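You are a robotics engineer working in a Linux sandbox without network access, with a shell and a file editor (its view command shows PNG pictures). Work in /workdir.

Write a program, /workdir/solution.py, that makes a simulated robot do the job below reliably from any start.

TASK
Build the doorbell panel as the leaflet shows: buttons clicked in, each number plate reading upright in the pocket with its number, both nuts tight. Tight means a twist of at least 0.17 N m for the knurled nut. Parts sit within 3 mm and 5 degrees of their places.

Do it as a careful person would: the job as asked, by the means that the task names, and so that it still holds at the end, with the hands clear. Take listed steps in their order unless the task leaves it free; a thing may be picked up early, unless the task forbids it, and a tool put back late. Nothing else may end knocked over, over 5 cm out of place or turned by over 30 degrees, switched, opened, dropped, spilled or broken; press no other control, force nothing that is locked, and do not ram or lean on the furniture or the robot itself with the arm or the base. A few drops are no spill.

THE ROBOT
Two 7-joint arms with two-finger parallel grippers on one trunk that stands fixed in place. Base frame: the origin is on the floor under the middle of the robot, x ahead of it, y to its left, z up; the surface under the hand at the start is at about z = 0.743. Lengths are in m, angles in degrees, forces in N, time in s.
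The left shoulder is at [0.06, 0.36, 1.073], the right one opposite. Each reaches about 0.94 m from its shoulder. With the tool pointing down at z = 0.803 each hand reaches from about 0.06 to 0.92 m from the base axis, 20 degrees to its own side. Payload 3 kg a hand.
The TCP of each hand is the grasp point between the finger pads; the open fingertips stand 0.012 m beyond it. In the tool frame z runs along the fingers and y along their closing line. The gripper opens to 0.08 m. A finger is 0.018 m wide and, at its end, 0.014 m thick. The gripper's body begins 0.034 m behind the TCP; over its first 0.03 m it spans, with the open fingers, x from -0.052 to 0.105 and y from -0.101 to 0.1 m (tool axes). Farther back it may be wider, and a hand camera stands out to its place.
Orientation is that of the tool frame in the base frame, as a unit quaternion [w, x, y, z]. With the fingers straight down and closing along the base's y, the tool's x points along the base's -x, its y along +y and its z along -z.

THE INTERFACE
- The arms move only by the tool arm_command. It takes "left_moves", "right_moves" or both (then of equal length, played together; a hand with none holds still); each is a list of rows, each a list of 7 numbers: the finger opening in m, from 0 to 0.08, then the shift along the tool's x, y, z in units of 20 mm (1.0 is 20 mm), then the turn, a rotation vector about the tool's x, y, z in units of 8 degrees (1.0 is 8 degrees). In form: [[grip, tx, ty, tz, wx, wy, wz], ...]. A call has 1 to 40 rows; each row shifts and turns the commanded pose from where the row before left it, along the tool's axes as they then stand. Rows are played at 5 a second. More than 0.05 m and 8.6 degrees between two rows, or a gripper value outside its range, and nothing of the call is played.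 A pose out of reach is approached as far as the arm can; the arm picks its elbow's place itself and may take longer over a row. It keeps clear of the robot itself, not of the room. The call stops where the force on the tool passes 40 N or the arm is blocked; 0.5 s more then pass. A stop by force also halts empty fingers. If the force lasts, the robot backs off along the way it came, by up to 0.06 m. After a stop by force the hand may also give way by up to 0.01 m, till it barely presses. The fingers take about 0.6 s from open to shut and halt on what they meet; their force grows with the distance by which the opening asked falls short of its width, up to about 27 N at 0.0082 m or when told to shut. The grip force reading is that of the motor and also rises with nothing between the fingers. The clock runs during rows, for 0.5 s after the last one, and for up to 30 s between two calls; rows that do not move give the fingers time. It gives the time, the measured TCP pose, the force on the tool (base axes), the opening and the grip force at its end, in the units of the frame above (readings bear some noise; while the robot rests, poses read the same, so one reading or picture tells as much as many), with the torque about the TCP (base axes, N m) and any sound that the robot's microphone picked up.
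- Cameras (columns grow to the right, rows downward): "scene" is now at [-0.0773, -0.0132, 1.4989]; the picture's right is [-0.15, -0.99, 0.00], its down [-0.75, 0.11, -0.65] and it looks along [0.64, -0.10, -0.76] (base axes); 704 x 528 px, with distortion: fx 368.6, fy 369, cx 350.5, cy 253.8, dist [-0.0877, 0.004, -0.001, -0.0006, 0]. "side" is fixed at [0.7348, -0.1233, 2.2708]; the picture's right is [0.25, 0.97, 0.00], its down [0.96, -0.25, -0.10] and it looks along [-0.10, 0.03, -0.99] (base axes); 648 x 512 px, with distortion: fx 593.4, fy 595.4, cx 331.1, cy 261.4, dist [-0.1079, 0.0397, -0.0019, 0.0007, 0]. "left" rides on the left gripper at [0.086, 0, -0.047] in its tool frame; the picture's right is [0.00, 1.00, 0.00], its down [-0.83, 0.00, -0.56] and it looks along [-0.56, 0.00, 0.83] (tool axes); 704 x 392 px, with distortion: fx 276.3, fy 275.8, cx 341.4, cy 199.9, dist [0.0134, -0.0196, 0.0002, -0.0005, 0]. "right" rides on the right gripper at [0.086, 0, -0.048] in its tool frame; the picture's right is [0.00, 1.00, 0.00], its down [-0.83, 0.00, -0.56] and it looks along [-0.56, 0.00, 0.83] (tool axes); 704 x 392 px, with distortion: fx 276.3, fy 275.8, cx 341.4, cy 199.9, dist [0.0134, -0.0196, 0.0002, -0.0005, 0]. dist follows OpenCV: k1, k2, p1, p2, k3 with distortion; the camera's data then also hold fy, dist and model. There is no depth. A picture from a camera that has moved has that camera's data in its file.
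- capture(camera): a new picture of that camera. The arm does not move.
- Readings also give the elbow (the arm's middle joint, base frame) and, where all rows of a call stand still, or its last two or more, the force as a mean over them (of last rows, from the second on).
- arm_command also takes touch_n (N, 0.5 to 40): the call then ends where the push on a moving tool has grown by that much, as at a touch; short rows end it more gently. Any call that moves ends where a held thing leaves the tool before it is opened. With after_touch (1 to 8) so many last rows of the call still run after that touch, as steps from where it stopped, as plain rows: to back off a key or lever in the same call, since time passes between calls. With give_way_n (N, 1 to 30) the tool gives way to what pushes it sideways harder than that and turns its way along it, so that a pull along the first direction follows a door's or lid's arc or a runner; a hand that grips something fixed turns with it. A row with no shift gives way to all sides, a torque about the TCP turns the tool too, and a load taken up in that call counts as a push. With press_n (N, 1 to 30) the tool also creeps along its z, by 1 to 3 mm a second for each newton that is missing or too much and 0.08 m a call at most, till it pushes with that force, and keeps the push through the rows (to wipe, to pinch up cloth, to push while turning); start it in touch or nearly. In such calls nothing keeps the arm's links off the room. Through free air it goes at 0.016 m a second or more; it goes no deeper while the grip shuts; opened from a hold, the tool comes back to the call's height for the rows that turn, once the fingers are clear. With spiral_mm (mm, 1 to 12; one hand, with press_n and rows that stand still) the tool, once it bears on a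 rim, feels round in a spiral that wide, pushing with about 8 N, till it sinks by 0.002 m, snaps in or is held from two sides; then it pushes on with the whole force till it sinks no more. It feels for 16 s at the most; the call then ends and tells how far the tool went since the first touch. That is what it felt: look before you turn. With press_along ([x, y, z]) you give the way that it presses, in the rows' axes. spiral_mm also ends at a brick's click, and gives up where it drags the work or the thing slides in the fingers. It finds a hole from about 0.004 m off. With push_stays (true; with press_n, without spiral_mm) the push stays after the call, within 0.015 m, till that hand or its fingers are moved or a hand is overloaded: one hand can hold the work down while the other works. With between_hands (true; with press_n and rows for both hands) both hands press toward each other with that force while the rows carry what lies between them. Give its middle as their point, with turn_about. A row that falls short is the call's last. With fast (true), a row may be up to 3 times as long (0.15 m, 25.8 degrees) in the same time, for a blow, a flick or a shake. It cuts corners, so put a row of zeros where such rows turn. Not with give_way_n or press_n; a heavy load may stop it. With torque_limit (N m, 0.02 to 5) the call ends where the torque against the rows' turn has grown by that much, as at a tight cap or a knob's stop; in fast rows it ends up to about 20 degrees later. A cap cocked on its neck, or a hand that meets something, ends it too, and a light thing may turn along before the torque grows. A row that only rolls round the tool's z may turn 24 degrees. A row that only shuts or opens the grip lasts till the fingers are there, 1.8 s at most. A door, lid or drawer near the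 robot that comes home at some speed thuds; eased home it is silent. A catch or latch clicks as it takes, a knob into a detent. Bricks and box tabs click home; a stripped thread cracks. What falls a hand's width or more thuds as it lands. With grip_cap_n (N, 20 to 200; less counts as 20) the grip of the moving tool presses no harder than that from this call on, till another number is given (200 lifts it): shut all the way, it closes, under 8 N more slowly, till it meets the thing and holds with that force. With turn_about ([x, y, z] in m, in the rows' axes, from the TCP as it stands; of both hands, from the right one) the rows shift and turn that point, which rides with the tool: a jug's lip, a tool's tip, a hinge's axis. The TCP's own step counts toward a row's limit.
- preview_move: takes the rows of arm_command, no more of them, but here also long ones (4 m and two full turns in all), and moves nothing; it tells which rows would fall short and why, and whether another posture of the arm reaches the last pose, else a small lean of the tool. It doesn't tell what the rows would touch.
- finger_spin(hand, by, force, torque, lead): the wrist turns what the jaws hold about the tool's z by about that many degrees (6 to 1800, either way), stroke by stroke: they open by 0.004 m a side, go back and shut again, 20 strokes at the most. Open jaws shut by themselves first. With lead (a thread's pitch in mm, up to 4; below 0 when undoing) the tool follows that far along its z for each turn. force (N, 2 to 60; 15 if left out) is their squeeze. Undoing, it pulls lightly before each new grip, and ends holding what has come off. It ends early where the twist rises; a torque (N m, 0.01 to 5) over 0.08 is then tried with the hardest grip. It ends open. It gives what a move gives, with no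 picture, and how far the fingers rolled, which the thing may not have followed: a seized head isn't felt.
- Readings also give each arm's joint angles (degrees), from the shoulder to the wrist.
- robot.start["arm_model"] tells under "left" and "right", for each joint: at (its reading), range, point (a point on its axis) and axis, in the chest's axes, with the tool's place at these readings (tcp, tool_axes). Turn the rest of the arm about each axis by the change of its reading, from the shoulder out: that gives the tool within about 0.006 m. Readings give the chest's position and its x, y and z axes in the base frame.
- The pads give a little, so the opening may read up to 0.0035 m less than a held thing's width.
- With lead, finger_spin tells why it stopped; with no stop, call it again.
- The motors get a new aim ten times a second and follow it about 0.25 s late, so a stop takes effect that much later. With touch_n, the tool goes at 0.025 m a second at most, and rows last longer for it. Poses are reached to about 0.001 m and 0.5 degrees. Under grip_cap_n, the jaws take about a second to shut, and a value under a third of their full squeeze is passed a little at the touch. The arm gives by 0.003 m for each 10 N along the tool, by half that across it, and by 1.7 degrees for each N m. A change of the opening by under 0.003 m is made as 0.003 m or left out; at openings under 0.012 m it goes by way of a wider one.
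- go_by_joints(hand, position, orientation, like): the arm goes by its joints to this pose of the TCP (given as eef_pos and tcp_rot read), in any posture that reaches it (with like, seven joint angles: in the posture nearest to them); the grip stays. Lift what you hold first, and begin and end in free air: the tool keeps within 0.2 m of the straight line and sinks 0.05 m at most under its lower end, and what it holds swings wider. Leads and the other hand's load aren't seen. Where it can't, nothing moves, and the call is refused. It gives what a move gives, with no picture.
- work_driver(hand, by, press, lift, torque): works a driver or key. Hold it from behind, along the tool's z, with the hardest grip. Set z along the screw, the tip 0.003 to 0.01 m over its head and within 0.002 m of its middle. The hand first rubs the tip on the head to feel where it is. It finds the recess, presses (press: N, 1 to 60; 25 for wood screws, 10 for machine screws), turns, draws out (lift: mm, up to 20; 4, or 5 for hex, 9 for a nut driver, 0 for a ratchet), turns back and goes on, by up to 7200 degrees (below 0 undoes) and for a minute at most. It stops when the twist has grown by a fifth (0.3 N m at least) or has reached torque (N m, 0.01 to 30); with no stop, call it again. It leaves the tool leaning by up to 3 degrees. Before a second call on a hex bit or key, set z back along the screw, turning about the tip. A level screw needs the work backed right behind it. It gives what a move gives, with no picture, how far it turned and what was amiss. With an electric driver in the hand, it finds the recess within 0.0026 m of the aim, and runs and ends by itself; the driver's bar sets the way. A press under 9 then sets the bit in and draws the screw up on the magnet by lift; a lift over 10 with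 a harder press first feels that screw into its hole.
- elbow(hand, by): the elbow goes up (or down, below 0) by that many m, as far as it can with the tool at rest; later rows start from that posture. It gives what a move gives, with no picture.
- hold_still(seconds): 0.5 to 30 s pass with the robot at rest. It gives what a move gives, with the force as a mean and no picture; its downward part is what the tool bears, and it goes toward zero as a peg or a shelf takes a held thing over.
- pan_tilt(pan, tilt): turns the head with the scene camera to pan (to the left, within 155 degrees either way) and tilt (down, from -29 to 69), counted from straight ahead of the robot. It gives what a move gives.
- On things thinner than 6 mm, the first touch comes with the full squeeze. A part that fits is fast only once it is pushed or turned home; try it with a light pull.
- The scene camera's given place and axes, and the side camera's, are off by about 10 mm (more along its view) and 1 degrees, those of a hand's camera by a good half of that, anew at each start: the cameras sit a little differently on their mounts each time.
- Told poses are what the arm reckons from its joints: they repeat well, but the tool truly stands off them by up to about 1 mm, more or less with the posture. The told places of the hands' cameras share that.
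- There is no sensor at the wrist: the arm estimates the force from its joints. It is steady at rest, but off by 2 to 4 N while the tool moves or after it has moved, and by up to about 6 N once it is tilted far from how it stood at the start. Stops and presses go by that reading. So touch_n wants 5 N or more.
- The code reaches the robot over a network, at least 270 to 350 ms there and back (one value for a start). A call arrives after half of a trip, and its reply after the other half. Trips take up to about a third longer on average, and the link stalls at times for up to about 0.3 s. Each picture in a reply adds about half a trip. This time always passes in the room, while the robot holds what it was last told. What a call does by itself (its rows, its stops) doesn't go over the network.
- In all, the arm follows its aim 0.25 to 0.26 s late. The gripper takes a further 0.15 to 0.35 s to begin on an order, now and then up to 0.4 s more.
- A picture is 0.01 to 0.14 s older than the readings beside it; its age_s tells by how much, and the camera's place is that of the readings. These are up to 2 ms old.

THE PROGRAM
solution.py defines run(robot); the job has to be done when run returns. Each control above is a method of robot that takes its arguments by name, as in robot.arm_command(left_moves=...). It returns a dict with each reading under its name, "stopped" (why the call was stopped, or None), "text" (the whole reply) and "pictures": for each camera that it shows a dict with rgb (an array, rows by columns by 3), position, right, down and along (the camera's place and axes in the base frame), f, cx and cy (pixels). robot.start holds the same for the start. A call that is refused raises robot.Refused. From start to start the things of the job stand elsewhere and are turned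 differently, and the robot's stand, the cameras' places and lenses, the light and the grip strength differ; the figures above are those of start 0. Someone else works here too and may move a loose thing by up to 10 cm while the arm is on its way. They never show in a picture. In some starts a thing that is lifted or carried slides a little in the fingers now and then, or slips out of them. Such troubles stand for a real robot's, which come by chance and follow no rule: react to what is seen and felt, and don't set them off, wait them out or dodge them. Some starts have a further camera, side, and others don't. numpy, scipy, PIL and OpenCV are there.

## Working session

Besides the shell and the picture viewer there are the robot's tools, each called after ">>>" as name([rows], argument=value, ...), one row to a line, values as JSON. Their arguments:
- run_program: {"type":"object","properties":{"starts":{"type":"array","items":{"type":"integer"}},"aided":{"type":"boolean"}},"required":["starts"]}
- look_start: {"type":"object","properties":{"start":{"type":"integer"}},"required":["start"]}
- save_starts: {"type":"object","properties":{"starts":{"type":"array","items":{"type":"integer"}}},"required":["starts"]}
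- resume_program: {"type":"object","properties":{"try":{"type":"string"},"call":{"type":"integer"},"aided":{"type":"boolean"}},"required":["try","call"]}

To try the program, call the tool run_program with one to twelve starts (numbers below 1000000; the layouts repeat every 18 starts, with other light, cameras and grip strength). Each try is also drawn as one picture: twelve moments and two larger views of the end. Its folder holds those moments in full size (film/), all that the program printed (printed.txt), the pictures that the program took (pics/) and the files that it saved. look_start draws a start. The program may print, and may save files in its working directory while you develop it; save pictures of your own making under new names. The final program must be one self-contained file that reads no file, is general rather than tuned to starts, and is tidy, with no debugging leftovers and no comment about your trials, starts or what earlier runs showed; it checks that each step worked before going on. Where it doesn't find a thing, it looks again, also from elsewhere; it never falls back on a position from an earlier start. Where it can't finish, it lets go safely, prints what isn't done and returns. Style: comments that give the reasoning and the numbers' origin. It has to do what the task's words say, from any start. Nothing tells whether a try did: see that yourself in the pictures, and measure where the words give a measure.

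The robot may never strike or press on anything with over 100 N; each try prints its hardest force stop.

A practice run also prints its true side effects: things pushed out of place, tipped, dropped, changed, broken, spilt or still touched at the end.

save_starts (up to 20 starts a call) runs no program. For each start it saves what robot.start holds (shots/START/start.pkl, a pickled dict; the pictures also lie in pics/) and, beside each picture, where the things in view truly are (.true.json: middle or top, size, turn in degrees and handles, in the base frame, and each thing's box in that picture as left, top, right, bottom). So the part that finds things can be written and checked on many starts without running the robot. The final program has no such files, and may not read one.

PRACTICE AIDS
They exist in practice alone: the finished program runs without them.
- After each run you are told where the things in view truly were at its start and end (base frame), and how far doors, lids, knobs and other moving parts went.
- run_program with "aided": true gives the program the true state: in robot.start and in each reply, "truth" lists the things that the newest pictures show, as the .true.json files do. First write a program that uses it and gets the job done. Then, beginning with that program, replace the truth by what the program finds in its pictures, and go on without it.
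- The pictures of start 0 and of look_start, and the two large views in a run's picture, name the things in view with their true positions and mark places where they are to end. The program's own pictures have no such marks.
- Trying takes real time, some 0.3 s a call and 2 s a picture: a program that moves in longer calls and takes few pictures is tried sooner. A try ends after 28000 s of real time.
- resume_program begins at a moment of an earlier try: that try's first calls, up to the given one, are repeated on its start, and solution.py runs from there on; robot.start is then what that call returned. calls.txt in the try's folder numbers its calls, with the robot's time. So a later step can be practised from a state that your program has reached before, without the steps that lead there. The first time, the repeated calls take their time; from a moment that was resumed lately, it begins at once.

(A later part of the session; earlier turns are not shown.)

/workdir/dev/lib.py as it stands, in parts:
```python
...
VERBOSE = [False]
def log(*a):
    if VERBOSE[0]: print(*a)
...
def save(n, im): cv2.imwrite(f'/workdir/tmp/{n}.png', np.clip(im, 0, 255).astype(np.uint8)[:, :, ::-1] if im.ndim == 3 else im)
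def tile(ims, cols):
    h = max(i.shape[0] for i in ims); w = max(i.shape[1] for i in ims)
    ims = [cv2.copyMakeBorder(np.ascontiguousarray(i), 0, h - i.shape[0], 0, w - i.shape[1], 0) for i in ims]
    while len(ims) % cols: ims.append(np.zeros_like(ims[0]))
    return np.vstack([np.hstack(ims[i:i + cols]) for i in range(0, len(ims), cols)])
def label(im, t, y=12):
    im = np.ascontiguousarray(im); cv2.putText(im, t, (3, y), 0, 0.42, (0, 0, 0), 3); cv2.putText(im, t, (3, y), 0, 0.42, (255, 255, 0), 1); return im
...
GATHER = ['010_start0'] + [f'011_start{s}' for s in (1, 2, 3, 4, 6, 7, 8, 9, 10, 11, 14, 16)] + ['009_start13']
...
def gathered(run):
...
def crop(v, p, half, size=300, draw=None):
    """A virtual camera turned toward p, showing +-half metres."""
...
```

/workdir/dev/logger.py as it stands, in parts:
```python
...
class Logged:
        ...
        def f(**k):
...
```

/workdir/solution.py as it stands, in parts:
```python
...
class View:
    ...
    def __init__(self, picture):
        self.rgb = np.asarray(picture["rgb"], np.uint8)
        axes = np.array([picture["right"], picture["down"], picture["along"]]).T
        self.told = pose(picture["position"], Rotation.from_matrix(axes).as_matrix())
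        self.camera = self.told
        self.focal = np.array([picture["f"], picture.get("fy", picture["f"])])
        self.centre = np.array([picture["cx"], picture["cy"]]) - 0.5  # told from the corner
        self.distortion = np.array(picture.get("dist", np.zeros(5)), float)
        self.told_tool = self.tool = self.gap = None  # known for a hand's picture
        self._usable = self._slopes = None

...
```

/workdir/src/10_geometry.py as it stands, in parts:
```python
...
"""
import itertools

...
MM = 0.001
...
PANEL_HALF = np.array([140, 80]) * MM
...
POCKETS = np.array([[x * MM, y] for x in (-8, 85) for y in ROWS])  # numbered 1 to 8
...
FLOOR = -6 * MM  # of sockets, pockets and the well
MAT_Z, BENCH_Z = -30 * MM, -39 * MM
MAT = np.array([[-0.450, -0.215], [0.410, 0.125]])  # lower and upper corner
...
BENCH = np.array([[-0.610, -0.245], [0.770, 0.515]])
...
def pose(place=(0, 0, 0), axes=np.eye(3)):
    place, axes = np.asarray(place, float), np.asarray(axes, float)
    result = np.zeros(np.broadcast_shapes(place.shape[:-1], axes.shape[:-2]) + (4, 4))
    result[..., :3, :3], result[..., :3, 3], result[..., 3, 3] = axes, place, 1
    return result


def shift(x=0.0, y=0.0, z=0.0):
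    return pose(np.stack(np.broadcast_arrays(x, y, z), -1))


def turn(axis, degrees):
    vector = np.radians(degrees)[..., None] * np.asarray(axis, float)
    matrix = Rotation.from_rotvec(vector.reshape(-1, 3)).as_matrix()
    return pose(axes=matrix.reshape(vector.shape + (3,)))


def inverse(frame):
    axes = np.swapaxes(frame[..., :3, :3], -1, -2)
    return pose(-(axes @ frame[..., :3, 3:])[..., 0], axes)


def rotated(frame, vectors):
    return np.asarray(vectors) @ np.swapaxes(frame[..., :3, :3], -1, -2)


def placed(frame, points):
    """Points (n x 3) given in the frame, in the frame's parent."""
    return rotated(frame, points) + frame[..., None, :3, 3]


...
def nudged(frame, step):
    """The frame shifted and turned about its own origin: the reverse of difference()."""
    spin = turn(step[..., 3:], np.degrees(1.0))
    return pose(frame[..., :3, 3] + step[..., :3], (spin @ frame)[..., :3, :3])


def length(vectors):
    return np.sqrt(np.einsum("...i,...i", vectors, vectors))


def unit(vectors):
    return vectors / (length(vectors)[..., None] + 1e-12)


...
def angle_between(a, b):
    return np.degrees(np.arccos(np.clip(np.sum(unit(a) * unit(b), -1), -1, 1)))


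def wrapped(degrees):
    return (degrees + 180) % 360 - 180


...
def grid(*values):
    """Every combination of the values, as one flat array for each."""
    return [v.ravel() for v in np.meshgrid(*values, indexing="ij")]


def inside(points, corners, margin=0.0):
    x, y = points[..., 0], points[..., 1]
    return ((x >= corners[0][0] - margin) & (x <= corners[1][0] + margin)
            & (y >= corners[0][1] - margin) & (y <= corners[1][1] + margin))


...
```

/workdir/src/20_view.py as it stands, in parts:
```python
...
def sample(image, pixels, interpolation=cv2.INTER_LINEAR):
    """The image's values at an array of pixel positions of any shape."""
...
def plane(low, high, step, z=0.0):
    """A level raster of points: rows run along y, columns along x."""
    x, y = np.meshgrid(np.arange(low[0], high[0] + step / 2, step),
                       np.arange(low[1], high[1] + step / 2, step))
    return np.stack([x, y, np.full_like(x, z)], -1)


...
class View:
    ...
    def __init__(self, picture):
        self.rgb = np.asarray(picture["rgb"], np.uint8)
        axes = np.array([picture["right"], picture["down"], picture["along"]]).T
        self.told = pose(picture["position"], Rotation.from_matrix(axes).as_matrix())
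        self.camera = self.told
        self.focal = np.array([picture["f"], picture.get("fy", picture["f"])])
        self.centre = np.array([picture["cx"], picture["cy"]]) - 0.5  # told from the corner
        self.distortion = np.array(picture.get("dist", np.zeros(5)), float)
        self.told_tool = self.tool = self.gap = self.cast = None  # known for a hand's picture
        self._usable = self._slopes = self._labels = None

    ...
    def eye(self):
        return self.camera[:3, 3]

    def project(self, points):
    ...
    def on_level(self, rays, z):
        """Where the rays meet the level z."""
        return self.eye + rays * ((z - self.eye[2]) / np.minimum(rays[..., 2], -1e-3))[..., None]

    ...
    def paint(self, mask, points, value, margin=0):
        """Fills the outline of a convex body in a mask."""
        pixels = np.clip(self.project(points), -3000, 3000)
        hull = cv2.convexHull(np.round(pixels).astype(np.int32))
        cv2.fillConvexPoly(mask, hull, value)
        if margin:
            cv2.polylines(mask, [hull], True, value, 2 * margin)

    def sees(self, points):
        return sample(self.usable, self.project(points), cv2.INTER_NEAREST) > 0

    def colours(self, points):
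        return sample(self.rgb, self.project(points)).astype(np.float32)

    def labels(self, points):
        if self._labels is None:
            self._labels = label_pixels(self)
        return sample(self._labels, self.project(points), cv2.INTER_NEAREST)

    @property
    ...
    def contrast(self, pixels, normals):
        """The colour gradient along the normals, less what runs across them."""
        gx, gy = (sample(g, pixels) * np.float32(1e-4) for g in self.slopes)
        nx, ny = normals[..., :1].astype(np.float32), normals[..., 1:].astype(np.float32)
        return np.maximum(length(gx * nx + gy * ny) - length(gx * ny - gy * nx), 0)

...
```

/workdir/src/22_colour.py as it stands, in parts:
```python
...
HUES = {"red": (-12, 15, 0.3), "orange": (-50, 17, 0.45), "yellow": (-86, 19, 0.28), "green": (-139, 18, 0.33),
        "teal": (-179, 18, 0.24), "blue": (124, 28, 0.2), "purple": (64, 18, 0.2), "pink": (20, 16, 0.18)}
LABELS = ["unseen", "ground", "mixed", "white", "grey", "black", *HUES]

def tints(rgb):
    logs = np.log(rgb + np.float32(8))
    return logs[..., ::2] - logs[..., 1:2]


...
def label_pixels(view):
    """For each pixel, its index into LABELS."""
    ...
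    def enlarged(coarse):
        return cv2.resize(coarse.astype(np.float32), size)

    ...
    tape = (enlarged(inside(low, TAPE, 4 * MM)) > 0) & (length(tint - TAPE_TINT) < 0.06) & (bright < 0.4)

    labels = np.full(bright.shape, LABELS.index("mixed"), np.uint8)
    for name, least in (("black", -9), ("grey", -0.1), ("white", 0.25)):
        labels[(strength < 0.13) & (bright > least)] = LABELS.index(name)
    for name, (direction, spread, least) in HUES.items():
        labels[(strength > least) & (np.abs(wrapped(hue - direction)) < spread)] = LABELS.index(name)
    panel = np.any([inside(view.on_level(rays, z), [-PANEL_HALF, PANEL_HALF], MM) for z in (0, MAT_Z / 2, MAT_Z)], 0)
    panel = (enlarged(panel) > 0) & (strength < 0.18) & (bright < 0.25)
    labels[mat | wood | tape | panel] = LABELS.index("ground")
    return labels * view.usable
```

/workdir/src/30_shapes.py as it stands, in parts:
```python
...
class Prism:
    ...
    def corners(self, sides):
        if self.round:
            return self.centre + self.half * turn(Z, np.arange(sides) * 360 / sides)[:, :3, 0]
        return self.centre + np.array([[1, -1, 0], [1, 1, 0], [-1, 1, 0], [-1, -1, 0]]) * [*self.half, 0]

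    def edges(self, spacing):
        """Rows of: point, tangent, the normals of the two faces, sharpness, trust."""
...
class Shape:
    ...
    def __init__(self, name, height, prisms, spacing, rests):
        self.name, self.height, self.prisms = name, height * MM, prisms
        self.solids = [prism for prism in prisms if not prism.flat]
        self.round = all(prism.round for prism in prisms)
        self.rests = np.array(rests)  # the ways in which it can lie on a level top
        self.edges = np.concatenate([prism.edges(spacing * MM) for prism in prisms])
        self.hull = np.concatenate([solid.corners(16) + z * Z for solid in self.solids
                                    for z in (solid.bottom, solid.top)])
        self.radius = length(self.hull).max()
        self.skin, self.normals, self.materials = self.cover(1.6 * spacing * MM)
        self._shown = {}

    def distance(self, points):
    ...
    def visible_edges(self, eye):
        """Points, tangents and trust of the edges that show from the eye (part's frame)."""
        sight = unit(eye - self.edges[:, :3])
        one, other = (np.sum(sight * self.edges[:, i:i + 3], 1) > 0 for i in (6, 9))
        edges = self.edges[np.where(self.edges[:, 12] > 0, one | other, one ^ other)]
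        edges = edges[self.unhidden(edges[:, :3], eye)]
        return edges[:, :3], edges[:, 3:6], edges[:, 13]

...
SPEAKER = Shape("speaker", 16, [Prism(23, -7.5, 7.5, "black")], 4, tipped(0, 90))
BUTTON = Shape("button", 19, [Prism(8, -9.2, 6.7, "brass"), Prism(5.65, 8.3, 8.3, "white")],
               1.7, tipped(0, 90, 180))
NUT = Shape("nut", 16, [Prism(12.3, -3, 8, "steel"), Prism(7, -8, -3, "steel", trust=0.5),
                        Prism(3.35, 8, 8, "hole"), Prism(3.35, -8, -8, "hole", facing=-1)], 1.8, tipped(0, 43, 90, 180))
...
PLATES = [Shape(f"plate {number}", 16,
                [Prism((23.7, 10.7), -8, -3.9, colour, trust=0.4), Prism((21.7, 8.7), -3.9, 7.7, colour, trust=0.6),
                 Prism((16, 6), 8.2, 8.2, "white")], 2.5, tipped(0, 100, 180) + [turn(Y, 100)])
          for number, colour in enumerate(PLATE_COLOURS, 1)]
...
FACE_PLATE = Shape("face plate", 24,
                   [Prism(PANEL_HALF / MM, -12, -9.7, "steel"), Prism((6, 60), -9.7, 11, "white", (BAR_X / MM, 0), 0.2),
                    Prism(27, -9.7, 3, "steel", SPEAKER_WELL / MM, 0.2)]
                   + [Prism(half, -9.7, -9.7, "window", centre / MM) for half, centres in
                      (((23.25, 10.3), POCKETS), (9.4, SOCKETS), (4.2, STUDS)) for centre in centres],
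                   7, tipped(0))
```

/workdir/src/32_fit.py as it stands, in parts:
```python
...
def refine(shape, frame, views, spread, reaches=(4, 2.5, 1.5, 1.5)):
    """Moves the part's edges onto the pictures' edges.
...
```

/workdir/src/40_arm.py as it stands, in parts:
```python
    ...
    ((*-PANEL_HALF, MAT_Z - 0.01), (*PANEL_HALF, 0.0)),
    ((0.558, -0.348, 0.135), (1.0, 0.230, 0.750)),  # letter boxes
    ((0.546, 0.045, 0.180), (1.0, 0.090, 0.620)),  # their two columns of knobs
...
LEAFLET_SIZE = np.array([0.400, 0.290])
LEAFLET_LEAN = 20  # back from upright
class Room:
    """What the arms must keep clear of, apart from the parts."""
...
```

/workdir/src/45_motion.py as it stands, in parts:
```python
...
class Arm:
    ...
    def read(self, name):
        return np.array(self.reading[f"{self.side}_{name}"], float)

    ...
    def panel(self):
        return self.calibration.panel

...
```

View /workdir/tmp/a.png

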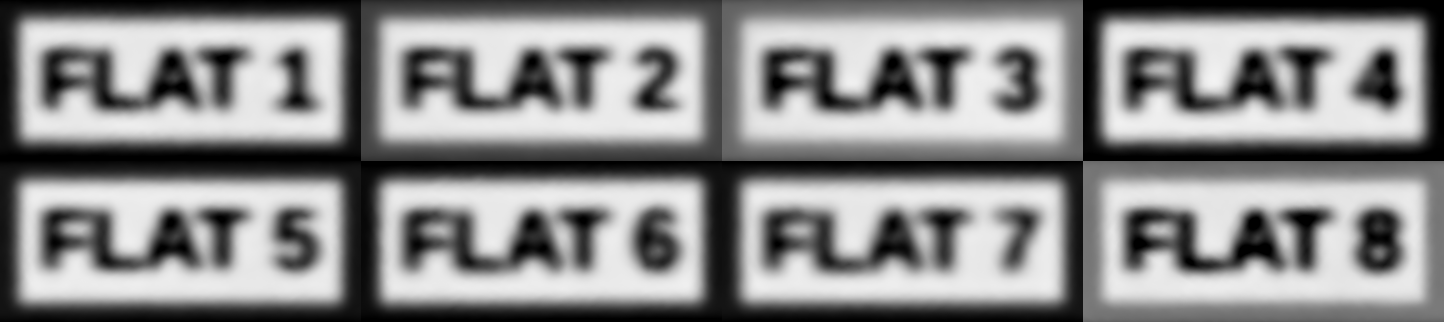

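```bash
cd /workdir && cat > src/34_find.py <<'E'
RANDOM = np.random.default_rng(0)
LEVEL = np.array([3 * MM, 3 * MM, 0.3 * MM, 0.01, 0.01, 6])  # spreads for a part that lies flat
ANY_WAY = np.array([3 * MM, 3 * MM, 3 * MM, 10, 10, 10])
# The strokes of "FLAT" on a label, and a bar for the digit: x, y of both ends in mm.
LETTERING = np.array([[-13, -2.7, -13, 2.8], [-13, 2.6, -9.6, 2.6], [-13, 0, -9.8, 0], [-7.7, 2.8, -7.7, -2.4],
                      [-7.7, -2.4, -4.2, -2.4], [-3, -2.7, -0.7, 2.8], [-0.7, 2.8, 1.7, -2.7], [-2, -1, 0.7, -1],
                      [2.1, 2.6, 6.5, 2.6], [4.3, 2.6, 4.3, -2.7], [11.7, 2.6, 11.7, -2.6]]) * MM


def ground_height(points):
    return np.where(inside(points, [-PANEL_HALF, PANEL_HALF]), 0.0, np.where(inside(points, MAT), MAT_Z, BENCH_Z))


def lowered(shape, frames):
    """The frames moved up or down till the part touches the ground."""
    points = placed(frames, np.r_[shape.hull, shape.skin])
    return shift(z=(ground_height(points) - points[..., 2]).max(-1)) @ frames


def colour_match(shape, frames, views):
    """For each frame, how much of the part's area shows the right colours, and how much shows."""
    matching, shown = 0, 1e-6
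    for view in views:
        labels = view.labels(placed(frames, shape.skin))
        areas = shape.shown(placed(inverse(frames), view.eye[None])[:, 0]) * (labels > 0) / len(views)
        matching += np.sum(areas * shape.evidence[np.arange(len(shape.skin)), labels], 1)
        shown += areas.sum(1)
    return matching, shown


def edge_match(shape, frame, views):
    """The share of the part's edges that the pictures confirm."""
    found, expected = 0.0, 1e-6
    for view in views:
        points, tangents, trust = shape.visible_edges(placed(inverse(frame), view.eye[None])[0])
        trust = trust * view.sees(placed(frame, points))
        pixels, normals = view.across(placed(frame, points), rotated(frame, tangents))
        found += trust @ np.clip(view.contrast(pixels, normals) / 0.1, 0, 1)
        expected += trust.sum()
    return found / expected


def quality(shape, frame, views):
    """Near 1 for a true fit, under 0.5 for a false one."""
    matching, shown = colour_match(shape, frame[None], views)
    return (matching[0] / max(shown[0], 0.4) + edge_match(shape, frame, views)) / 2


def climb(score, frames, spread, rounds=7):
    """Random search for a higher score from each of the frames, in steps that shrink."""
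    for size in np.geomspace(1, 0.15, rounds):
        moves = RANDOM.normal(size=(len(frames), 36, 6)) * np.r_[spread[:3], np.radians(spread[3:])] * size
        moves[:, 0] = 0
        trials = nudged(frames[:, None], moves)
        scores = score(trials.reshape(-1, 4, 4)).reshape(len(frames), -1)
        frames = trials[np.arange(len(frames)), scores.argmax(1)]
    return frames


def polish(shape, frame, views):
    """Fits the edges. A part that lies much as it can rest on level ground is taken to do so."""
    frame = refine(shape, frame, views, ANY_WAY)
    ups = rotated(frame, shape.rests[:, 2, :3])
    up = ups[np.argmax(ups[:, 2])]
    if angle_between(up, Z) < shape.wobble:
        level = lowered(shape, nudged(frame, np.r_[0, 0, 0, np.cross(up, Z)]))
        if abs(level[2, 3] - frame[2, 3]) < 3 * MM:
            return refine(shape, level, views, LEVEL, (2.5, 1.5))
    return frame


def locate(shape, place, views):
    """The pose of a part near a place, however it lies."""
    def score(frames):
        return colour_match(shape, lowered(shape, frames), views)[0]

    starts = pose(place) @ turn(Z, np.arange(0, 360, 15))[None] @ shape.rests[:, None]
    starts = np.array([frames[np.argmax(score(frames))] for frames in starts])
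    starts = np.concatenate([starts, starts[-1:] @ turn(Z, 180)]) if shape is FACE_PLATE else starts
    spread = [0.15 * shape.radius] * 2 + [0] + [1.3 * shape.wobble] * 2 + [8]
    frames = [polish(shape, frame, views) for frame in lowered(shape, climb(score, starts, spread))]
    return max(frames, key=lambda frame: colour_match(shape, frame[None], views)[0][0] + edge_match(shape, frame, views))


def legibility(frame, views):
    """Above zero if the plate's label reads along its x axis, below if it reads the other way."""
    window = plane((-14.5 * MM, -4 * MM), (14.5 * MM, 4 * MM), 0.5 * MM, 8.2 * MM).reshape(-1, 3)
    share = np.linspace(0, 1, 12)[:, None, None]
    strokes = (share * LETTERING[:, :2] + (1 - share) * LETTERING[:, 2:]).reshape(-1, 2)
    ink = np.exp(-(length(window[:, None, :2] - strokes).min(1) / MM) ** 2)
    points, votes = placed(frame, window), [0.0]
    for view in views:
        if view.sees(points).all() and angle_between(view.eye - frame[:3, 3], frame[:3, 2]) < 70:
            dark = -view.colours(points).mean(1)
            votes.append(np.corrcoef(dark, ink)[0, 1] - np.corrcoef(dark, ink[::-1])[0, 1])
    return max(votes, key=abs)


def best_views(views, place, count=3):
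    """The views that show a place best: from near by and from above."""
    showing = [view for view in views if view.sees(place + 12 * MM * np.array([X, -X, Y, -Y])).all()]
    return sorted(showing, key=lambda view: length(view.eye - place) ** 2 / (view.eye - place)[2])[:count]


def likely_places(shape, views, raster):
    """Points of the raster where the views agree on the part's main colour, the surest first."""
    table = np.maximum(EVIDENCE[shape.prisms[0].material], 0)
    votes, weights = 0, 1e-9
    for view in views:
        labels = view.labels(raster)
        weight = (labels > 0) * unit(view.eye - raster)[..., 2] ** 2
        votes, weights = votes + weight * table[labels], weights + weight
    step = raster[0, 1, 0] - raster[0, 0, 0]
    heat = cv2.GaussianBlur((votes / np.maximum(weights, 0.5)) ** 2, (0, 0), 0.35 * shape.radius / step)
    peaks = (heat >= cv2.dilate(heat, np.ones((5, 5)))) & (heat > 0.12)
    return raster[peaks][np.argsort(-heat[peaks])]


def find_leaflet(views):
    """The middle of the leaflet's lower edge, with z up along the paper; or None."""
    x, z = grid(np.linspace(-0.57, 0.57, 58) * LEAFLET_SIZE[0], np.array([-15, -9, -4, 4, 9, 15, 40]) * MM)
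    paper = np.where((np.abs(x) < LEAFLET_SIZE[0] / 2) & (z > 0), 1, -1)
    table = EVIDENCE["white"].round()

    def score(frames):
        labels = np.array([view.labels(placed(frames, np.c_[x, 0 * x, z])) for view in views])
        return np.mean(table[labels].sum(0) / np.maximum((labels > 0).sum(0), 1) * paper, 1)

    across, back, yaw = grid(np.arange(-0.2, 0.21, 0.05), np.arange(0.15, 0.36, 0.012), np.arange(-24, 25, 4))
    frames = shift(across, back, BENCH_Z) @ turn(Z, yaw) @ turn(X, -LEAFLET_LEAN)
    frames = climb(score, frames[np.argsort(-score(frames))[:3]], [0.025, 0.006, 0, 0, 0, 2])
    scores = score(frames)
    log('leaflet', scores.round(2)) #dev
    return frames[np.argmax(scores)] if scores.max() > 0.5 else None
E
cat > src/36_bench.py <<'E'
class Part:
    def __init__(self, shape, frame):
        self.shape, self.frame = shape, frame
        self.tries = 0

    @property
    def place(self):
        return self.frame[:3, 3]

    @property
    def tilt(self):
        return angle_between(self.frame[:3, 2], Z)

    def distance(self, points):
        return self.shape.distance(placed(inverse(self.frame), points))


# The kit, the most distinct kinds first: what is found is blanked out for the kinds after it.
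KIT = {FACE_PLATE: 1, **{plate: 1 for plate in PLATES}, SPEAKER: 1, BUTTON: 8, NUT: 2}
GOOD_FIT = 0.55


class Inventory:
    """Where the parts are: loose on the bench, or fitted to the panel."""

    def __init__(self, room):
        self.room, self.loose, self.fitted = room, [], []

    def missing(self, shape):
        return KIT[shape] - sum(part.shape is shape for part in self.loose + self.fitted)

    def clearance(self, points, skip=None):
        """Distance of each point from the room and from all parts but one."""
        nearest = self.room.clearance(points)
        for part in self.loose + self.fitted:
            near = length(points - part.place) < part.shape.radius + 0.03
            if part is not skip and near.any():
                nearest[near] = np.minimum(nearest[near], part.distance(points[near]))
        return nearest

    def search(self, views, corners):
        """Looks between the corners for all parts that aren't accounted for."""
        raster = plane(np.maximum(corners[0], BENCH[0]), np.minimum(corners[1], BENCH[1]), 3 * MM)
        raster[..., 2] = ground_height(raster) + 8 * MM
        for part in self.loose + self.fitted:
            self.blank(part, views)
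        for shape in KIT:
            places = likely_places(shape, views, raster) if self.missing(shape) else []
            for place in [place for place in places if self.clearance(place[None])[0] > 0][:self.missing(shape) + 4]:
                showing = best_views(views, place)
                if not showing or not self.missing(shape):
                    continue
                part = Part(shape, locate(shape, place, showing))
                part.quality = quality(shape, part.frame, showing) #dev
                log('  find', shape.name, (part.place * 1000).round(), 'tilt %.0f q %.2f e %.2f n %d' % (part.tilt, part.quality, edge_match(shape, part.frame, showing), len(showing))) #dev
                if quality(shape, part.frame, showing) > GOOD_FIT:
                    self.loose.append(part)
                    self.blank(part, views)

    @staticmethod
    def blank(part, views):
        for view in views:
            view.blank(placed(part.frame, part.shape.hull))
E
python3 - <<'E'
s=open('src/20_view.py').read()
s=s.replace("""    def labels(self, points):
        if self._labels is None:
            self._labels = label_pixels(self)
        return sample(self._labels, self.project(points), cv2.INTER_NEAREST)
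""","""    @functools.cached_property
    def label_map(self):
        return label_pixels(self)

    def labels(self, points):
        return sample(self.label_map, self.project(points), cv2.INTER_NEAREST)

    def blank(self, points):
        \"\"\"Takes a convex body out of the labels.\"\"\"
        if self.sees(points).any():
            self.paint(self.label_map, points, 0, margin=2)
""").replace("self._usable = self._slopes = self._labels = None","self._usable = self._slopes = None")
open('src/20_view.py','w').write(s)
s=open('src/10_geometry.py').read()
s=s.replace("import itertools","import functools\nimport itertools")
open('src/10_geometry.py','w').write(s)
s=open('src/22_colour.py').read()
s=s.replace('''

def tints(rgb):''','''

def evidence(**weights):
    """How much each label speaks for a material (1) or against it (-1)."""
    weights = {"unseen": 0, "ground": -1, "mixed": 0.2, "white": 0, "grey": 0, "black": 0, **weights}
    return np.array([weights.get(label, -0.5) for label in LABELS], np.float32)


EVIDENCE = {**{colour: evidence(**{colour: 1}) for colour in HUES},
            "brass": evidence(yellow=1, orange=0.5, mixed=0.3, white=-0.3),
            "white": evidence(white=1, grey=0.8, black=0.3, mixed=0.3),
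            "black": evidence(black=1, grey=0.7, white=-0.3),
            "steel": evidence(white=1, grey=1, black=1, mixed=1, ground=-0.6),  # it mirrors the ground
            "hole": evidence(black=1, mixed=0.5, white=-0.5, ground=0),
            "window": evidence(ground=1, white=-1, grey=-0.5)}


def tints(rgb):''')
open('src/22_colour.py','w').write(s)
s=open('src/30_shapes.py').read()
s=s.replace("""        self._shown = {}
""","""        self.evidence = np.array([EVIDENCE[material] for material in self.materials])
        self.wobble = np.degrees(2.5 * MM / self.radius)  # what a fit of its tilt may be off by
        self._shown = {}
""")
open('src/30_shapes.py','w').write(s)
E
cat > dev/t_find.py <<'E'
exec(open('/workdir/dev/lib.py').read())
VERBOSE[0] = '-v' in sys.argv
runs=[r for r in GATHER if r.split('start')[1] in sys.argv] or GATHER
ims=[]
for run in runs:
    vs,truth=gathered(run); vs=[v for v in vs if not v.calib]; t=time.time()
    room=Room(); room.leaflet=find_leaflet(vs); t1=time.time()-t; inv=Inventory(room); inv.search(vs,[BENCH[0],(.62,.35)])
    L=room.leaflet
    print(run,'t %.1f %.1f'%(t1,time.time()-t),'leaflet',None if L is None else (L[:2,3],round(np.degrees(np.arctan2(L[1,0],L[0,0])))),'missing',[(s.name,inv.missing(s)) for s in KIT if inv.missing(s)], 'worst q', sorted((round(float(p.quality),2),p.shape.name) for p in inv.loose)[:2])
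    for sh,(n,p,yaw,tilt) in zip([SPEAKER]+PLATES+[FACE_PLATE]+[BUTTON]*6,truth):
        c=[q for q in inv.loose if q.shape is sh]
        if not c: continue
        q=min(c,key=lambda q:length(q.place-p)); f=q.frame; lg=0
        if sh in PLATES:
            lg=legibility(f,best_views(vs,q.place)); f=f@turn(Z,180*(lg<0))
        dy=0 if sh.round else wrapped(np.degrees(np.arctan2(f[1,0],f[0,0]))-yaw)
        if length(q.place-p)>.0025 or abs(q.tilt-tilt)>5 or abs(dy)>3 or (sh in PLATES and abs(lg)<.15): print('    ',sh.name,((q.place-p)*1000).round(1),'tilt %.0f/%.0f dyaw %.0f leg %.2f'%(q.tilt,tilt,dy,lg))
    for q in inv.loose:
        if q.tilt>3:
            for v in best_views(vs,q.place,2): ims.append(label(crop(v,q.place,q.shape.radius*1.5,150,[(placed(q.frame,q.shape.visible_edges(placed(inverse(q.frame),v.eye[None])[0])[0]),(0,255,255))]),'%s t%.0f q%.2f'%(run[9:],q.tilt,q.quality)))
save('a',tile(ims,10))
E
python3 dev/t_find.py 3 -v
```

```text
leaflet [0.9 0.9 0.9]
  find face plate [-306. -107.  -17.] tilt 0 q 0.94 e 0.97 n 2
  find plate 1 [435.  89. -29.] tilt 100 q 0.83 e 0.74 n 3
  find plate 2 [209.  85. -22.] tilt 0 q 0.87 e 0.87 n 3
  find plate 3 [ 254. -152.  -22.] tilt 0 q 0.93 e 0.92 n 2
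  find plate 4 [338.  19. -22.] tilt 0 q 0.83 e 0.76 n 3
  find plate 5 [362. -41. -22.] tilt 0 q 0.87 e 0.81 n 3
  find plate 6 [417.  20. -24.] tilt 19 q 0.84 e 0.78 n 3
  find plate 7 [242. -82. -22.] tilt 0 q 0.88 e 0.85 n 3
  find plate 8 [454. 241. -28.] tilt 112 q 0.61 e 0.23 n 3
  find speaker [460. -89. -31.] tilt 0 q 0.84 e 0.97 n 3
  find button [-468.   13.  -32.] tilt 94 q 0.75 e 0.71 n 3
  find button [-238.  115.  -21.] tilt 0 q 0.79 e 0.86 n 3
  find button [-316.  107.  -21.] tilt 0 q 0.84 e 0.87 n 3
  find button [-408.  131.  -29.] tilt 2 q 0.58 e 0.71 n 3
  find button [-346.   65.  -21.] tilt 0 q 0.87 e 0.92 n 3
  find button [-310.   72.  -21.] tilt 0 q 0.86 e 0.92 n 3
  find button [-321.    4.  -21.] tilt 0 q 0.85 e 0.93 n 3
  find button [-530.   23.  -30.] tilt 0 q 0.69 e 0.83 n 3
  find nut [-216.  340.  -28.] tilt 33 q 0.54 e 0.16 n 3
  find nut [-267.  335.  -28.] tilt 36 q 0.52 e 0.16 n 3
  find nut [ 331. -169.  -22.] tilt 0 q 0.85 e 0.89 n 2
  find nut [ 419. -172.  -28.] tilt 47 q 0.59 e 0.61 n 2
011_start3 t 1.3 4.4 leaflet (array([-0.059,  0.203]), 7) missing [] worst q [(0.58, 'button'), (0.59, 'nut')]
     plate 1 [ 1.2 -0.7  0.3] tilt 100/101 dyaw 180 leg 0.00
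     plate 8 [176.9 234.3  -5.9] tilt 112/0 dyaw -158 leg 0.00
```

```bash
cd /workdir && python3 - <<'E'
s=open('src/34_find.py').read()
s=s.replace('''    """Near 1 for a true fit, under 0.5 for a false one."""
    matching, shown = colour_match(shape, frame[None], views)
    return (matching[0] / max(shown[0], 0.4) + edge_match(shape, frame, views)) / 2''','''    """Near 1 for a true fit, under 0.5 for a false one."""
    matching, shown = colour_match(shape, frame[None], views)
    return np.cbrt(matching[0] / max(shown[0], 0.4) * edge_match(shape, frame, views) ** 2)''')
s=s.replace('''    heat = cv2.GaussianBlur((votes / np.maximum(weights, 0.5)) ** 2, (0, 0), 0.35 * shape.radius / step)
    peaks = (heat >= cv2.dilate(heat, np.ones((5, 5)))) & (heat > 0.12)''','''    core, around = (cv2.GaussianBlur((votes / np.maximum(weights, 0.5)) ** 2, (0, 0), share * shape.radius / step)
                    for share in (0.35, 1.2))
    heat = core - around
    peaks = (heat >= cv2.dilate(heat, np.ones((5, 5)))) & (heat > 0.08)''')
open('src/34_find.py','w').write(s)
s=open('src/36_bench.py').read()
a=s.index("        for shape in KIT:"); b=s.index("    @staticmethod")
s=s[:a]+'''        for shape in filter(self.missing, KIT):
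            places = [place for place in likely_places(shape, views, raster)
                      if self.clearance(place[None])[0] > 0 and best_views(views, place)]
            fits = []
            for place in places[:self.missing(shape) + 3]:
                frame = locate(shape, place, best_views(views, place))
                fits.append((quality(shape, frame, best_views(views, place)), Part(shape, frame)))
            for goodness, part in sorted(fits, key=lambda fit: -fit[0]):
                part.quality = goodness #dev
                log('  find', shape.name, (part.place * 1000).round(), 'tilt %.0f q %.2f' % (part.tilt, goodness), 'need', self.missing(shape), 'free', self.clearance(part.place[None])[0] > 3 * MM) #dev
                if goodness > GOOD_FIT and self.missing(shape) and self.clearance(part.place[None])[0] > 3 * MM:
                    self.loose.append(part)
                    self.blank(part, views)

'''+s[b:]
s=s.replace("GOOD_FIT = 0.55","GOOD_FIT = 0.5")
open('src/36_bench.py','w').write(s)
s=open('src/40_arm.py').read()
s=s.replace("""    ((0.558, -0.348""","""    ((0.410, 0.200, BENCH_Z), (0.610, 0.450, BENCH_Z + 0.04)),  # two cloths
    ((-0.480, 0.320, BENCH_Z), (-0.180, 0.515, BENCH_Z + 0.08)),
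    ((0.558, -0.348""")
open('src/40_arm.py','w').write(s)
E
python3 dev/t_find.py -v > tmp/find.txt; grep -v "find\|^leaflet" tmp/find.txt; echo; grep "need 0 free True" tmp/find.txt | awk '{for(i=1;i<=NF;i++) if($i=="q") print $(i+1), $0}' | sort -r | head -12; grep ^leaflet tmp/find.txt | tr '\n' ' '
```

```text
010_start0 t 1.4 5.4 leaflet (array([-0.01 ,  0.221]), 7) missing [('face plate', 1)] worst q [(0.69, 'plate 8'), (0.75, 'button')]
     plate 4 [-0.   0.3  1.3] tilt 180/180 dyaw 0 leg 0.00
011_start1 t 1.3 5.0 leaflet (array([-0.065,  0.239]), -10) missing [] worst q [(0.58, 'nut'), (0.79, 'button')]
011_start2 t 1.3 4.8 leaflet (array([0.058, 0.217]), -2) missing [] worst q [(0.67, 'button'), (0.7, 'button')]
011_start3 t 1.3 4.8 leaflet (array([-0.052,  0.204]), 7) missing [('button', 1)] worst q [(0.6, 'nut'), (0.73, 'button')]
     plate 1 [ 1.2 -0.7  0.3] tilt 100/101 dyaw 180 leg 0.00
011_start4 t 1.3 4.5 leaflet (array([-0.025,  0.241]), -5) missing [] worst q [(0.67, 'button'), (0.68, 'speaker')]
     speaker [-0.1  0.5  3.1] tilt 19/0 dyaw 0 leg 0.00
     plate 4 [1.9 1.1 1.7] tilt 16/0 dyaw -0 leg -0.60
     plate 8 [ 0.9  0.1 -4. ] tilt 4/0 dyaw -2 leg -0.45
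011_start6 t 1.3 4.9 leaflet (array([0.069, 0.183]), -1) missing [] worst q [(0.6, 'nut'), (0.73, 'button')]
011_start7 t 1.2 4.7 leaflet (array([0.106, 0.219]), -2) missing [] worst q [(0.67, 'plate 4'), (0.7, 'plate 8')]
     speaker [-1.7  0.   5. ] tilt 13/0 dyaw 0 leg 0.00
     plate 4 [ 0.7 -2.8  1.7] tilt 17/0 dyaw -1 leg -0.58
     plate 8 [-1.  -0.7  0.5] tilt 17/12 dyaw -1 leg 0.56
     button [ 0.6 -1.1  2.3] tilt 0/0 dyaw 0 leg 0.00
011_start8 t 1.2 4.5 leaflet (array([0.11 , 0.227]), 16) missing [] worst q [(0.73, 'plate 4'), (0.74, 'button')]
     plate 8 [-0.1  0.7  2.2] tilt 7/0 dyaw 3 leg 0.53
011_start9 t 1.2 4.3 leaflet (array([-0.028,  0.238]), -7) missing [] worst q [(0.7, 'nut'), (0.73, 'button')]
011_start10 t 1.3 4.7 leaflet (array([0.104, 0.208]), 6) missing [] worst q [(0.63, 'button'), (0.63, 'button')]
     button [ 0.6 -0.5 -1.9] tilt 160/90 dyaw 0 leg 0.00
011_start11 t 1.2 4.7 leaflet (array([0.125, 0.215]), 16) missing [] worst q [(0.61, 'button'), (0.73, 'button')]
011_start14 t 1.3 4.9 leaflet (array([0.004, 0.201]), 3) missing [] worst q [(0.65, 'nut'), (0.76, 'button')]
011_start16 t 1.2 4.4 leaflet (array([-0.042,  0.218]), -10) missing [] worst q [(0.51, 'nut'), (0.7, 'button')]
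     speaker [-225.3  -84.9    2.1] tilt 110/0 dyaw 0 leg 0.00
     plate 4 [-0.1 -0.7  0. ] tilt 6/0 dyaw 0 leg 0.56
     button [ 1.1 -0.1 -2.3] tilt 98/90 dyaw 0 leg 0.00
009_start13 t 1.2 4.5 leaflet (array([-0.121,  0.184]), -6) missing [] worst q [(0.73, 'button'), (0.73, 'plate 4')]
     plate 1 [-0.5  0.5 -0.2] tilt 37/30 dyaw 1 leg -0.62
     plate 4 [ 0.7  0.2 -0.1] tilt 0/0 dyaw -4 leg 0.55
     button [-1.3 -1.  -1.9] tilt 92/90 dyaw 0 leg 0.00

0.70   find speaker [-101. -243.  -17.] tilt 72 q 0.70 need 0 free True
0.67   find speaker [-225. -242.  -16.] tilt 108 q 0.67 need 0 free True
0.67   find speaker [ 368. -263.  -27.] tilt 19 q 0.67 need 0 free True
0.64   find speaker [ -16. -245.  -18.] tilt 109 q 0.64 need 0 free True
0.63   find speaker [ 362. -263.  -23.] tilt 20 q 0.63 need 0 free True
0.62   find speaker [-377. -262.  -27.] tilt 17 q 0.62 need 0 free True
0.61   find nut [103.  18.  13.] tilt 98 q 0.61 need 0 free True
0.60   find speaker [ 228. -162.  -15.] tilt 23 q 0.60 need 0 free True
0.59   find speaker [ 370. -264.  -28.] tilt 7 q 0.59 need 0 free True
0.55   find nut [103. -16.  13.] tilt 79 q 0.55 need 0 free True
0.55   find nut [103.  17.  13.] tilt 81 q 0.55 need 0 free True
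0.54   find nut [102.  16.  13.] tilt 102 q 0.54 need 0 free True
leaflet [0.91 0.91 0.91] leaflet [0.91 0.91 0.91] leaflet [0.9 0.9 0.9] leaflet [0.9 0.9 0.9] leaflet [0.91 0.92 0.91] leaflet [0.91 0.91 0.92] leaflet [0.91 0.91 0.91] leaflet [0.9  0.89 0.9 ] leaflet [0.92 0.92 0.92] leaflet [0.91 0.91 0.91] leaflet [0.89 0.89 0.85] leaflet [0.91 0.92 0.91] leaflet [0.87 0.87 0.87] leaflet [0.83 0.83 0.84] 
```

View /workdir/tmp/a.png

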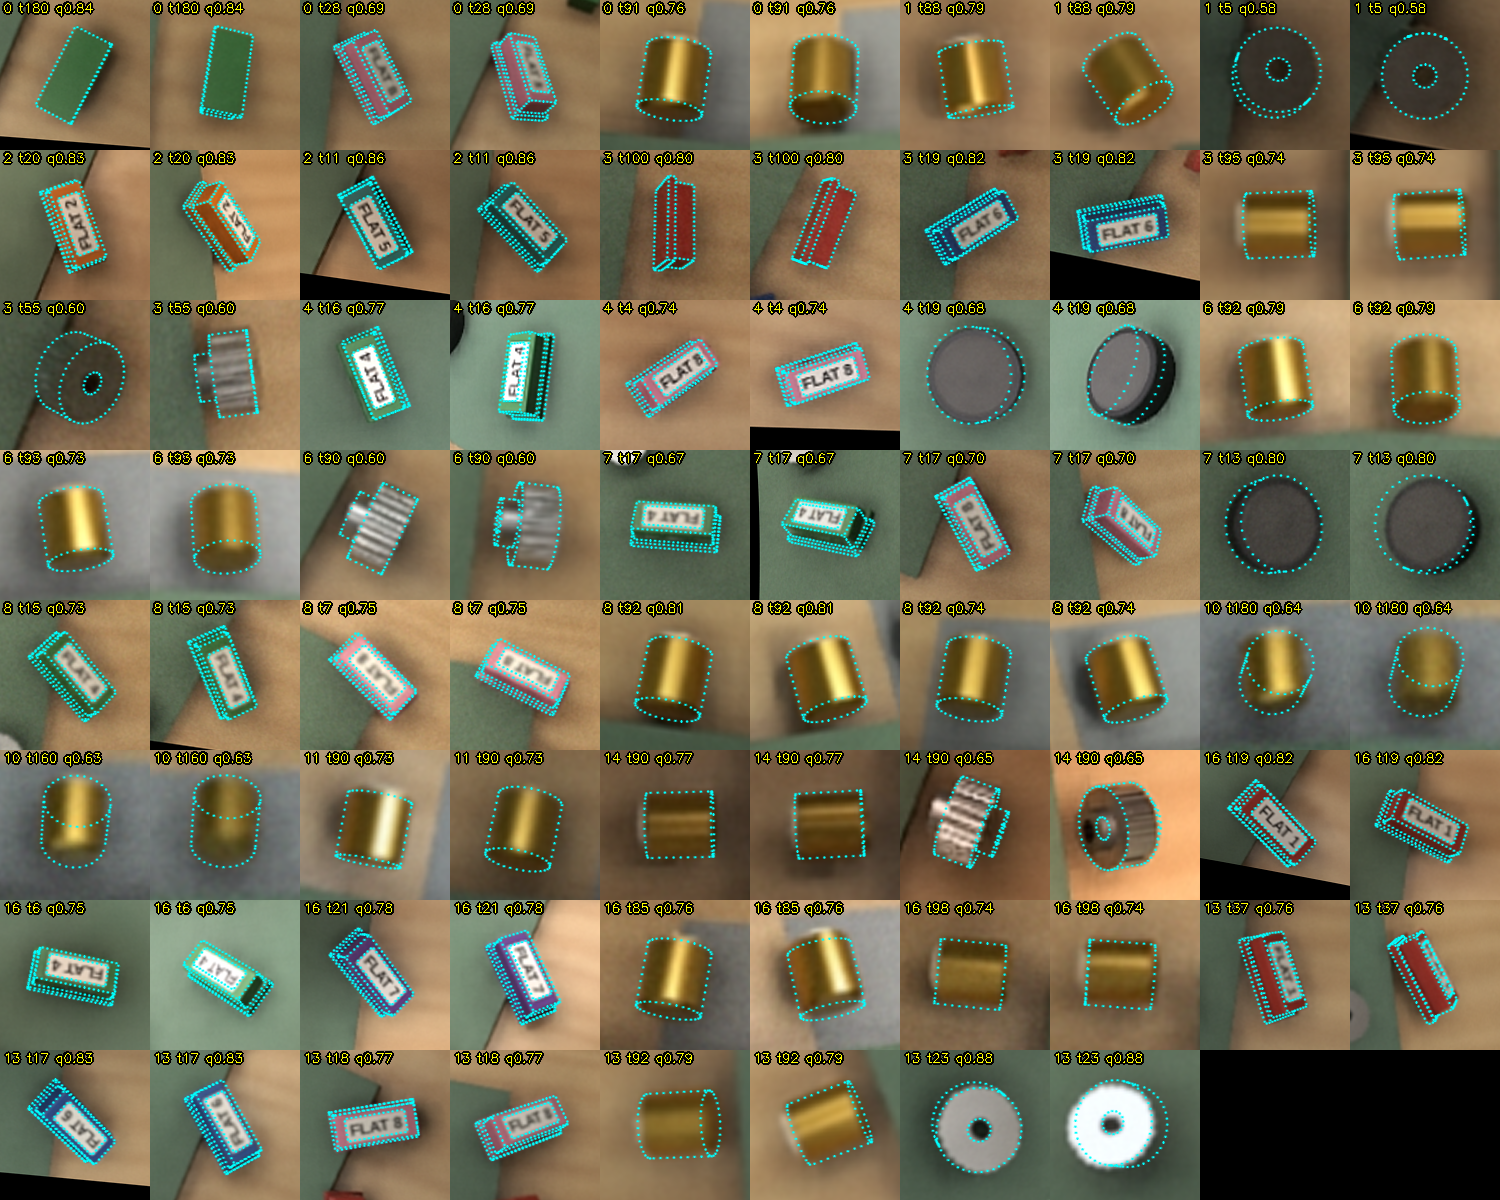

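```bash
cd /workdir && python3 - <<'E'
s=open('src/34_find.py').read()
a=s.index("def edge_match("); b=s.index("def legibility(")
s=s[:a]+'''def edge_match(shape, frames, views):
    """For frames that differ little, the share of the part's edges that the pictures confirm."""
    found, expected = 0.0, 1e-6
    for view in views:
        points, tangents, trust = shape.visible_edges(placed(inverse(frames[0]), view.eye[None])[0])
        trust = trust * view.sees(placed(frames[0], points))
        normals = view.across(placed(frames[0], points), rotated(frames[0], tangents))[1]
        found += np.tanh(view.contrast(view.project(placed(frames, points)), normals) / 0.09) @ trust
        expected += trust.sum()
    return found / expected


def quality(shape, frame, views):
    """Near 1 for a true fit, under 0.5 for a false one."""
    matching, shown = colour_match(shape, frame[None], views)
    return np.cbrt(matching / np.maximum(shown, 0.4) * edge_match(shape, frame[None], views) ** 2)[0]


def climb(score, frame, spread, rounds=5):
    """Random search for a higher score, in steps that shrink. The spread is as for refine()."""
    for size in np.geomspace(1, 0.25, rounds):
        moves = RANDOM.normal(size=(36, 6)) * np.r_[spread[:3], np.radians(spread[3:])] * size
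        moves[0] = 0
        trials = nudged(frame, moves)
        frame = trials[np.argmax(score(trials))]
    return frame


def locate(shape, place, views):
    """The pose of a part near a place, however it lies."""
    def by_colour(frames):
        return colour_match(shape, lowered(shape, frames), views)[0]

    def by_both(frames):
        return 0.6 * colour_match(shape, frames, views)[0] + edge_match(shape, frames, views)

    step = 0.15 * shape.radius
    fits = []
    for rest in shape.rests:
        frames = pose(place) @ turn(Z, np.arange(0, 360, 15)) @ rest
        # Colours hardly tell one end from the other, unless the part stands on its axis.
        ends = [0] if abs(rest[2, 2]) > 0.99 and shape is not FACE_PLATE else [0, 12]
        for frame in frames[np.argmax(by_colour(frames)) - np.array(ends)]:
            frame = lowered(shape, climb(by_colour, frame, [step, step, 0, 0, 0, 8]))
            frame = climb(by_both, frame, [step / 3, step / 3, 0, 0, 0, 2 * shape.wobble], 3)
            frame = refine(shape, frame, views, LEVEL, (3, 1.5))
            fits.append((by_both(frame[None])[0], frame))
    # It may also lean on something, mostly the mat's edge; but that has to fit clearly better.
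    around = ground_height(placed(pose(place), shape.radius * turn(Z, np.arange(0, 360, 45))[:, :3, 0]))
    doubt = 0.04 if np.ptp(around) else 0.12
    for frame in [fits[0][1]] * 2 + [max(fits, key=lambda fit: fit[0])[1]]:
        spread = np.r_[step / 2, step / 2, 0.5 * MM, 1.5 * shape.wobble, 1.5 * shape.wobble, shape.wobble]
        frame = climb(by_both, lowered(shape, climb(by_colour, frame, spread)), spread / 2)
        frame = refine(shape, frame, views, ANY_WAY, (3, 2, 1.5))
        fits.append((by_both(frame[None])[0] - doubt, frame))
    locate.fits = [(round(float(s), 2), round(angle_between(f[:3, 2], Z))) for s, f in fits] #dev
    return max(fits, key=lambda fit: fit[0])[1]


'''+s[b:]
s=s.replace('''    frames = climb(score, frames[np.argsort(-score(frames))[:3]], [0.025, 0.006, 0, 0, 0, 2])
    scores = score(frames)
    log('leaflet', scores.round(2)) #dev
    return frames[np.argmax(scores)] if scores.max() > 0.5 else None''','''    frame = climb(score, frames[np.argmax(score(frames))], [0.025, 0.006, 0, 0, 0, 2], 9)
    return frame if score(frame[None])[0] > 0.6 else None''')
open('src/34_find.py','w').write(s)
s=open('src/22_colour.py').read()
s=s.replace('''    panel = (enlarged(panel) > 0) & (strength < 0.18) & (bright < 0.25)
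''','''    printed = inside(view.on_level(rays, FLOOR), [POCKETS[3] - (0.025, 0.012), POCKETS[4] + (0.025, 0.012)])
    panel = (enlarged(panel) > 0) & (strength < 0.18) & ((bright < 0.25) | (enlarged(printed) > 0))
''').replace("return labels * view.usable","return labels * view.usable * (enlarged(inside(low, BENCH)) > 0.5)")
open('src/22_colour.py','w').write(s)
E
python3 dev/t_find.py -v > tmp/find.txt; grep -v "find\|^leaflet" tmp/find.txt; echo; grep "need 0 free True" tmp/find.txt | awk '{for(i=1;i<=NF;i++) if($i=="q") print $(i+1), $0}' | sort -r | head -6; grep "face" tmp/find.txt | head -5
```

```text
010_start0 t 1.4 10.4 leaflet (array([-0.009,  0.22 ]), 8) missing [('face plate', 1)] worst q [(0.65, 'plate 8'), (0.73, 'button')]
     plate 4 [-0.   0.4  1.3] tilt 180/180 dyaw 0 leg 0.00
011_start1 t 1.2 11.1 leaflet (array([-0.067,  0.239]), -10) missing [] worst q [(0.6, 'nut'), (0.75, 'button')]
011_start2 t 1.2 9.6 leaflet (array([0.042, 0.218]), -2) missing [] worst q [(0.63, 'button'), (0.7, 'button')]
011_start3 t 1.3 9.7 leaflet (array([-0.068,  0.201]), 7) missing [('button', 1)] worst q [(0.57, 'nut'), (0.71, 'button')]
     plate 1 [ 1.2 -0.7  0.3] tilt 100/101 dyaw 180 leg 0.00
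011_start4 t 1.2 9.2 leaflet (array([-0.022,  0.24 ]), -6) missing [] worst q [(0.65, 'button'), (0.74, 'plate 8')]
011_start6 t 1.3 11.5 leaflet (array([0.061, 0.183]), -1) missing [('nut', 1)] worst q [(0.71, 'button'), (0.77, 'button')]
011_start7 t 1.3 10.8 leaflet (array([0.109, 0.219]), -2) missing [] worst q [(0.74, 'plate 8'), (0.77, 'button')]
     button [ 0.6 -1.   2.3] tilt 0/0 dyaw 0 leg 0.00
011_start8 t 1.3 10.0 leaflet (array([0.11 , 0.226]), 16) missing [] worst q [(0.71, 'plate 4'), (0.74, 'plate 8')]
011_start9 t 1.3 10.0 leaflet (array([-0.021,  0.237]), -7) missing [] worst q [(0.69, 'nut'), (0.71, 'button')]
011_start10 t 1.3 9.8 leaflet (array([0.101, 0.206]), 6) missing [] worst q [(0.62, 'button'), (0.65, 'button')]
     button [ 1.  -1.2  1. ] tilt 180/90 dyaw 0 leg 0.00
011_start11 t 1.2 10.2 leaflet (array([0.124, 0.214]), 16) missing [] worst q [(0.62, 'button'), (0.71, 'button')]
011_start14 t 1.2 10.2 leaflet (array([-0.005,  0.201]), 3) missing [] worst q [(0.7, 'nut'), (0.74, 'button')]
011_start16 t 1.2 9.3 leaflet (array([-0.047,  0.219]), -10) missing [('nut', 1)] worst q [(0.6, 'button'), (0.7, 'button')]
     button [-0.1 -0.5  0.7] tilt 5/0 dyaw 0 leg 0.00
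     button [ 1.4 -0.  -1. ] tilt 180/90 dyaw 0 leg 0.00
009_start13 t 1.2 9.8 leaflet (array([-0.121,  0.184]), -6) missing [] worst q [(0.7, 'button'), (0.72, 'plate 4')]
     plate 1 [-0.6  0.4 -0.1] tilt 38/30 dyaw 0 leg -0.62

0.50   find nut [ 448. -246.  -26.] tilt 109 q 0.50 need 0 free True
0.44   find nut [-99.  27.  11.] tilt 43 q 0.44 need 0 free True
0.43   find nut [-102.   28.   11.] tilt 43 q 0.43 need 0 free True
0.37   find speaker [ 18. 345. -17.] tilt 103 q 0.37 need 0 free True
0.36   find nut [-102.   28.   11.] tilt 43 q 0.36 need 0 free True
0.35   find nut [-436. -176.  -19.] tilt 43 q 0.35 need 0 free True
  find face plate [-301.  -82.  -18.] tilt 0 q 0.21 need 1 free True
010_start0 t 1.4 10.4 leaflet (array([-0.009,  0.22 ]), 8) missing [('face plate', 1)] worst q [(0.65, 'plate 8'), (0.73, 'button')]
  find face plate [-306. -108.  -18.] tilt 0 q 0.93 need 1 free True
  find face plate [ 291. -276.  -18.] tilt 0 q 0.07 need 0 free True
  find face plate [-307. -104.  -17.] tilt 0 q 0.95 need 1 free True
```

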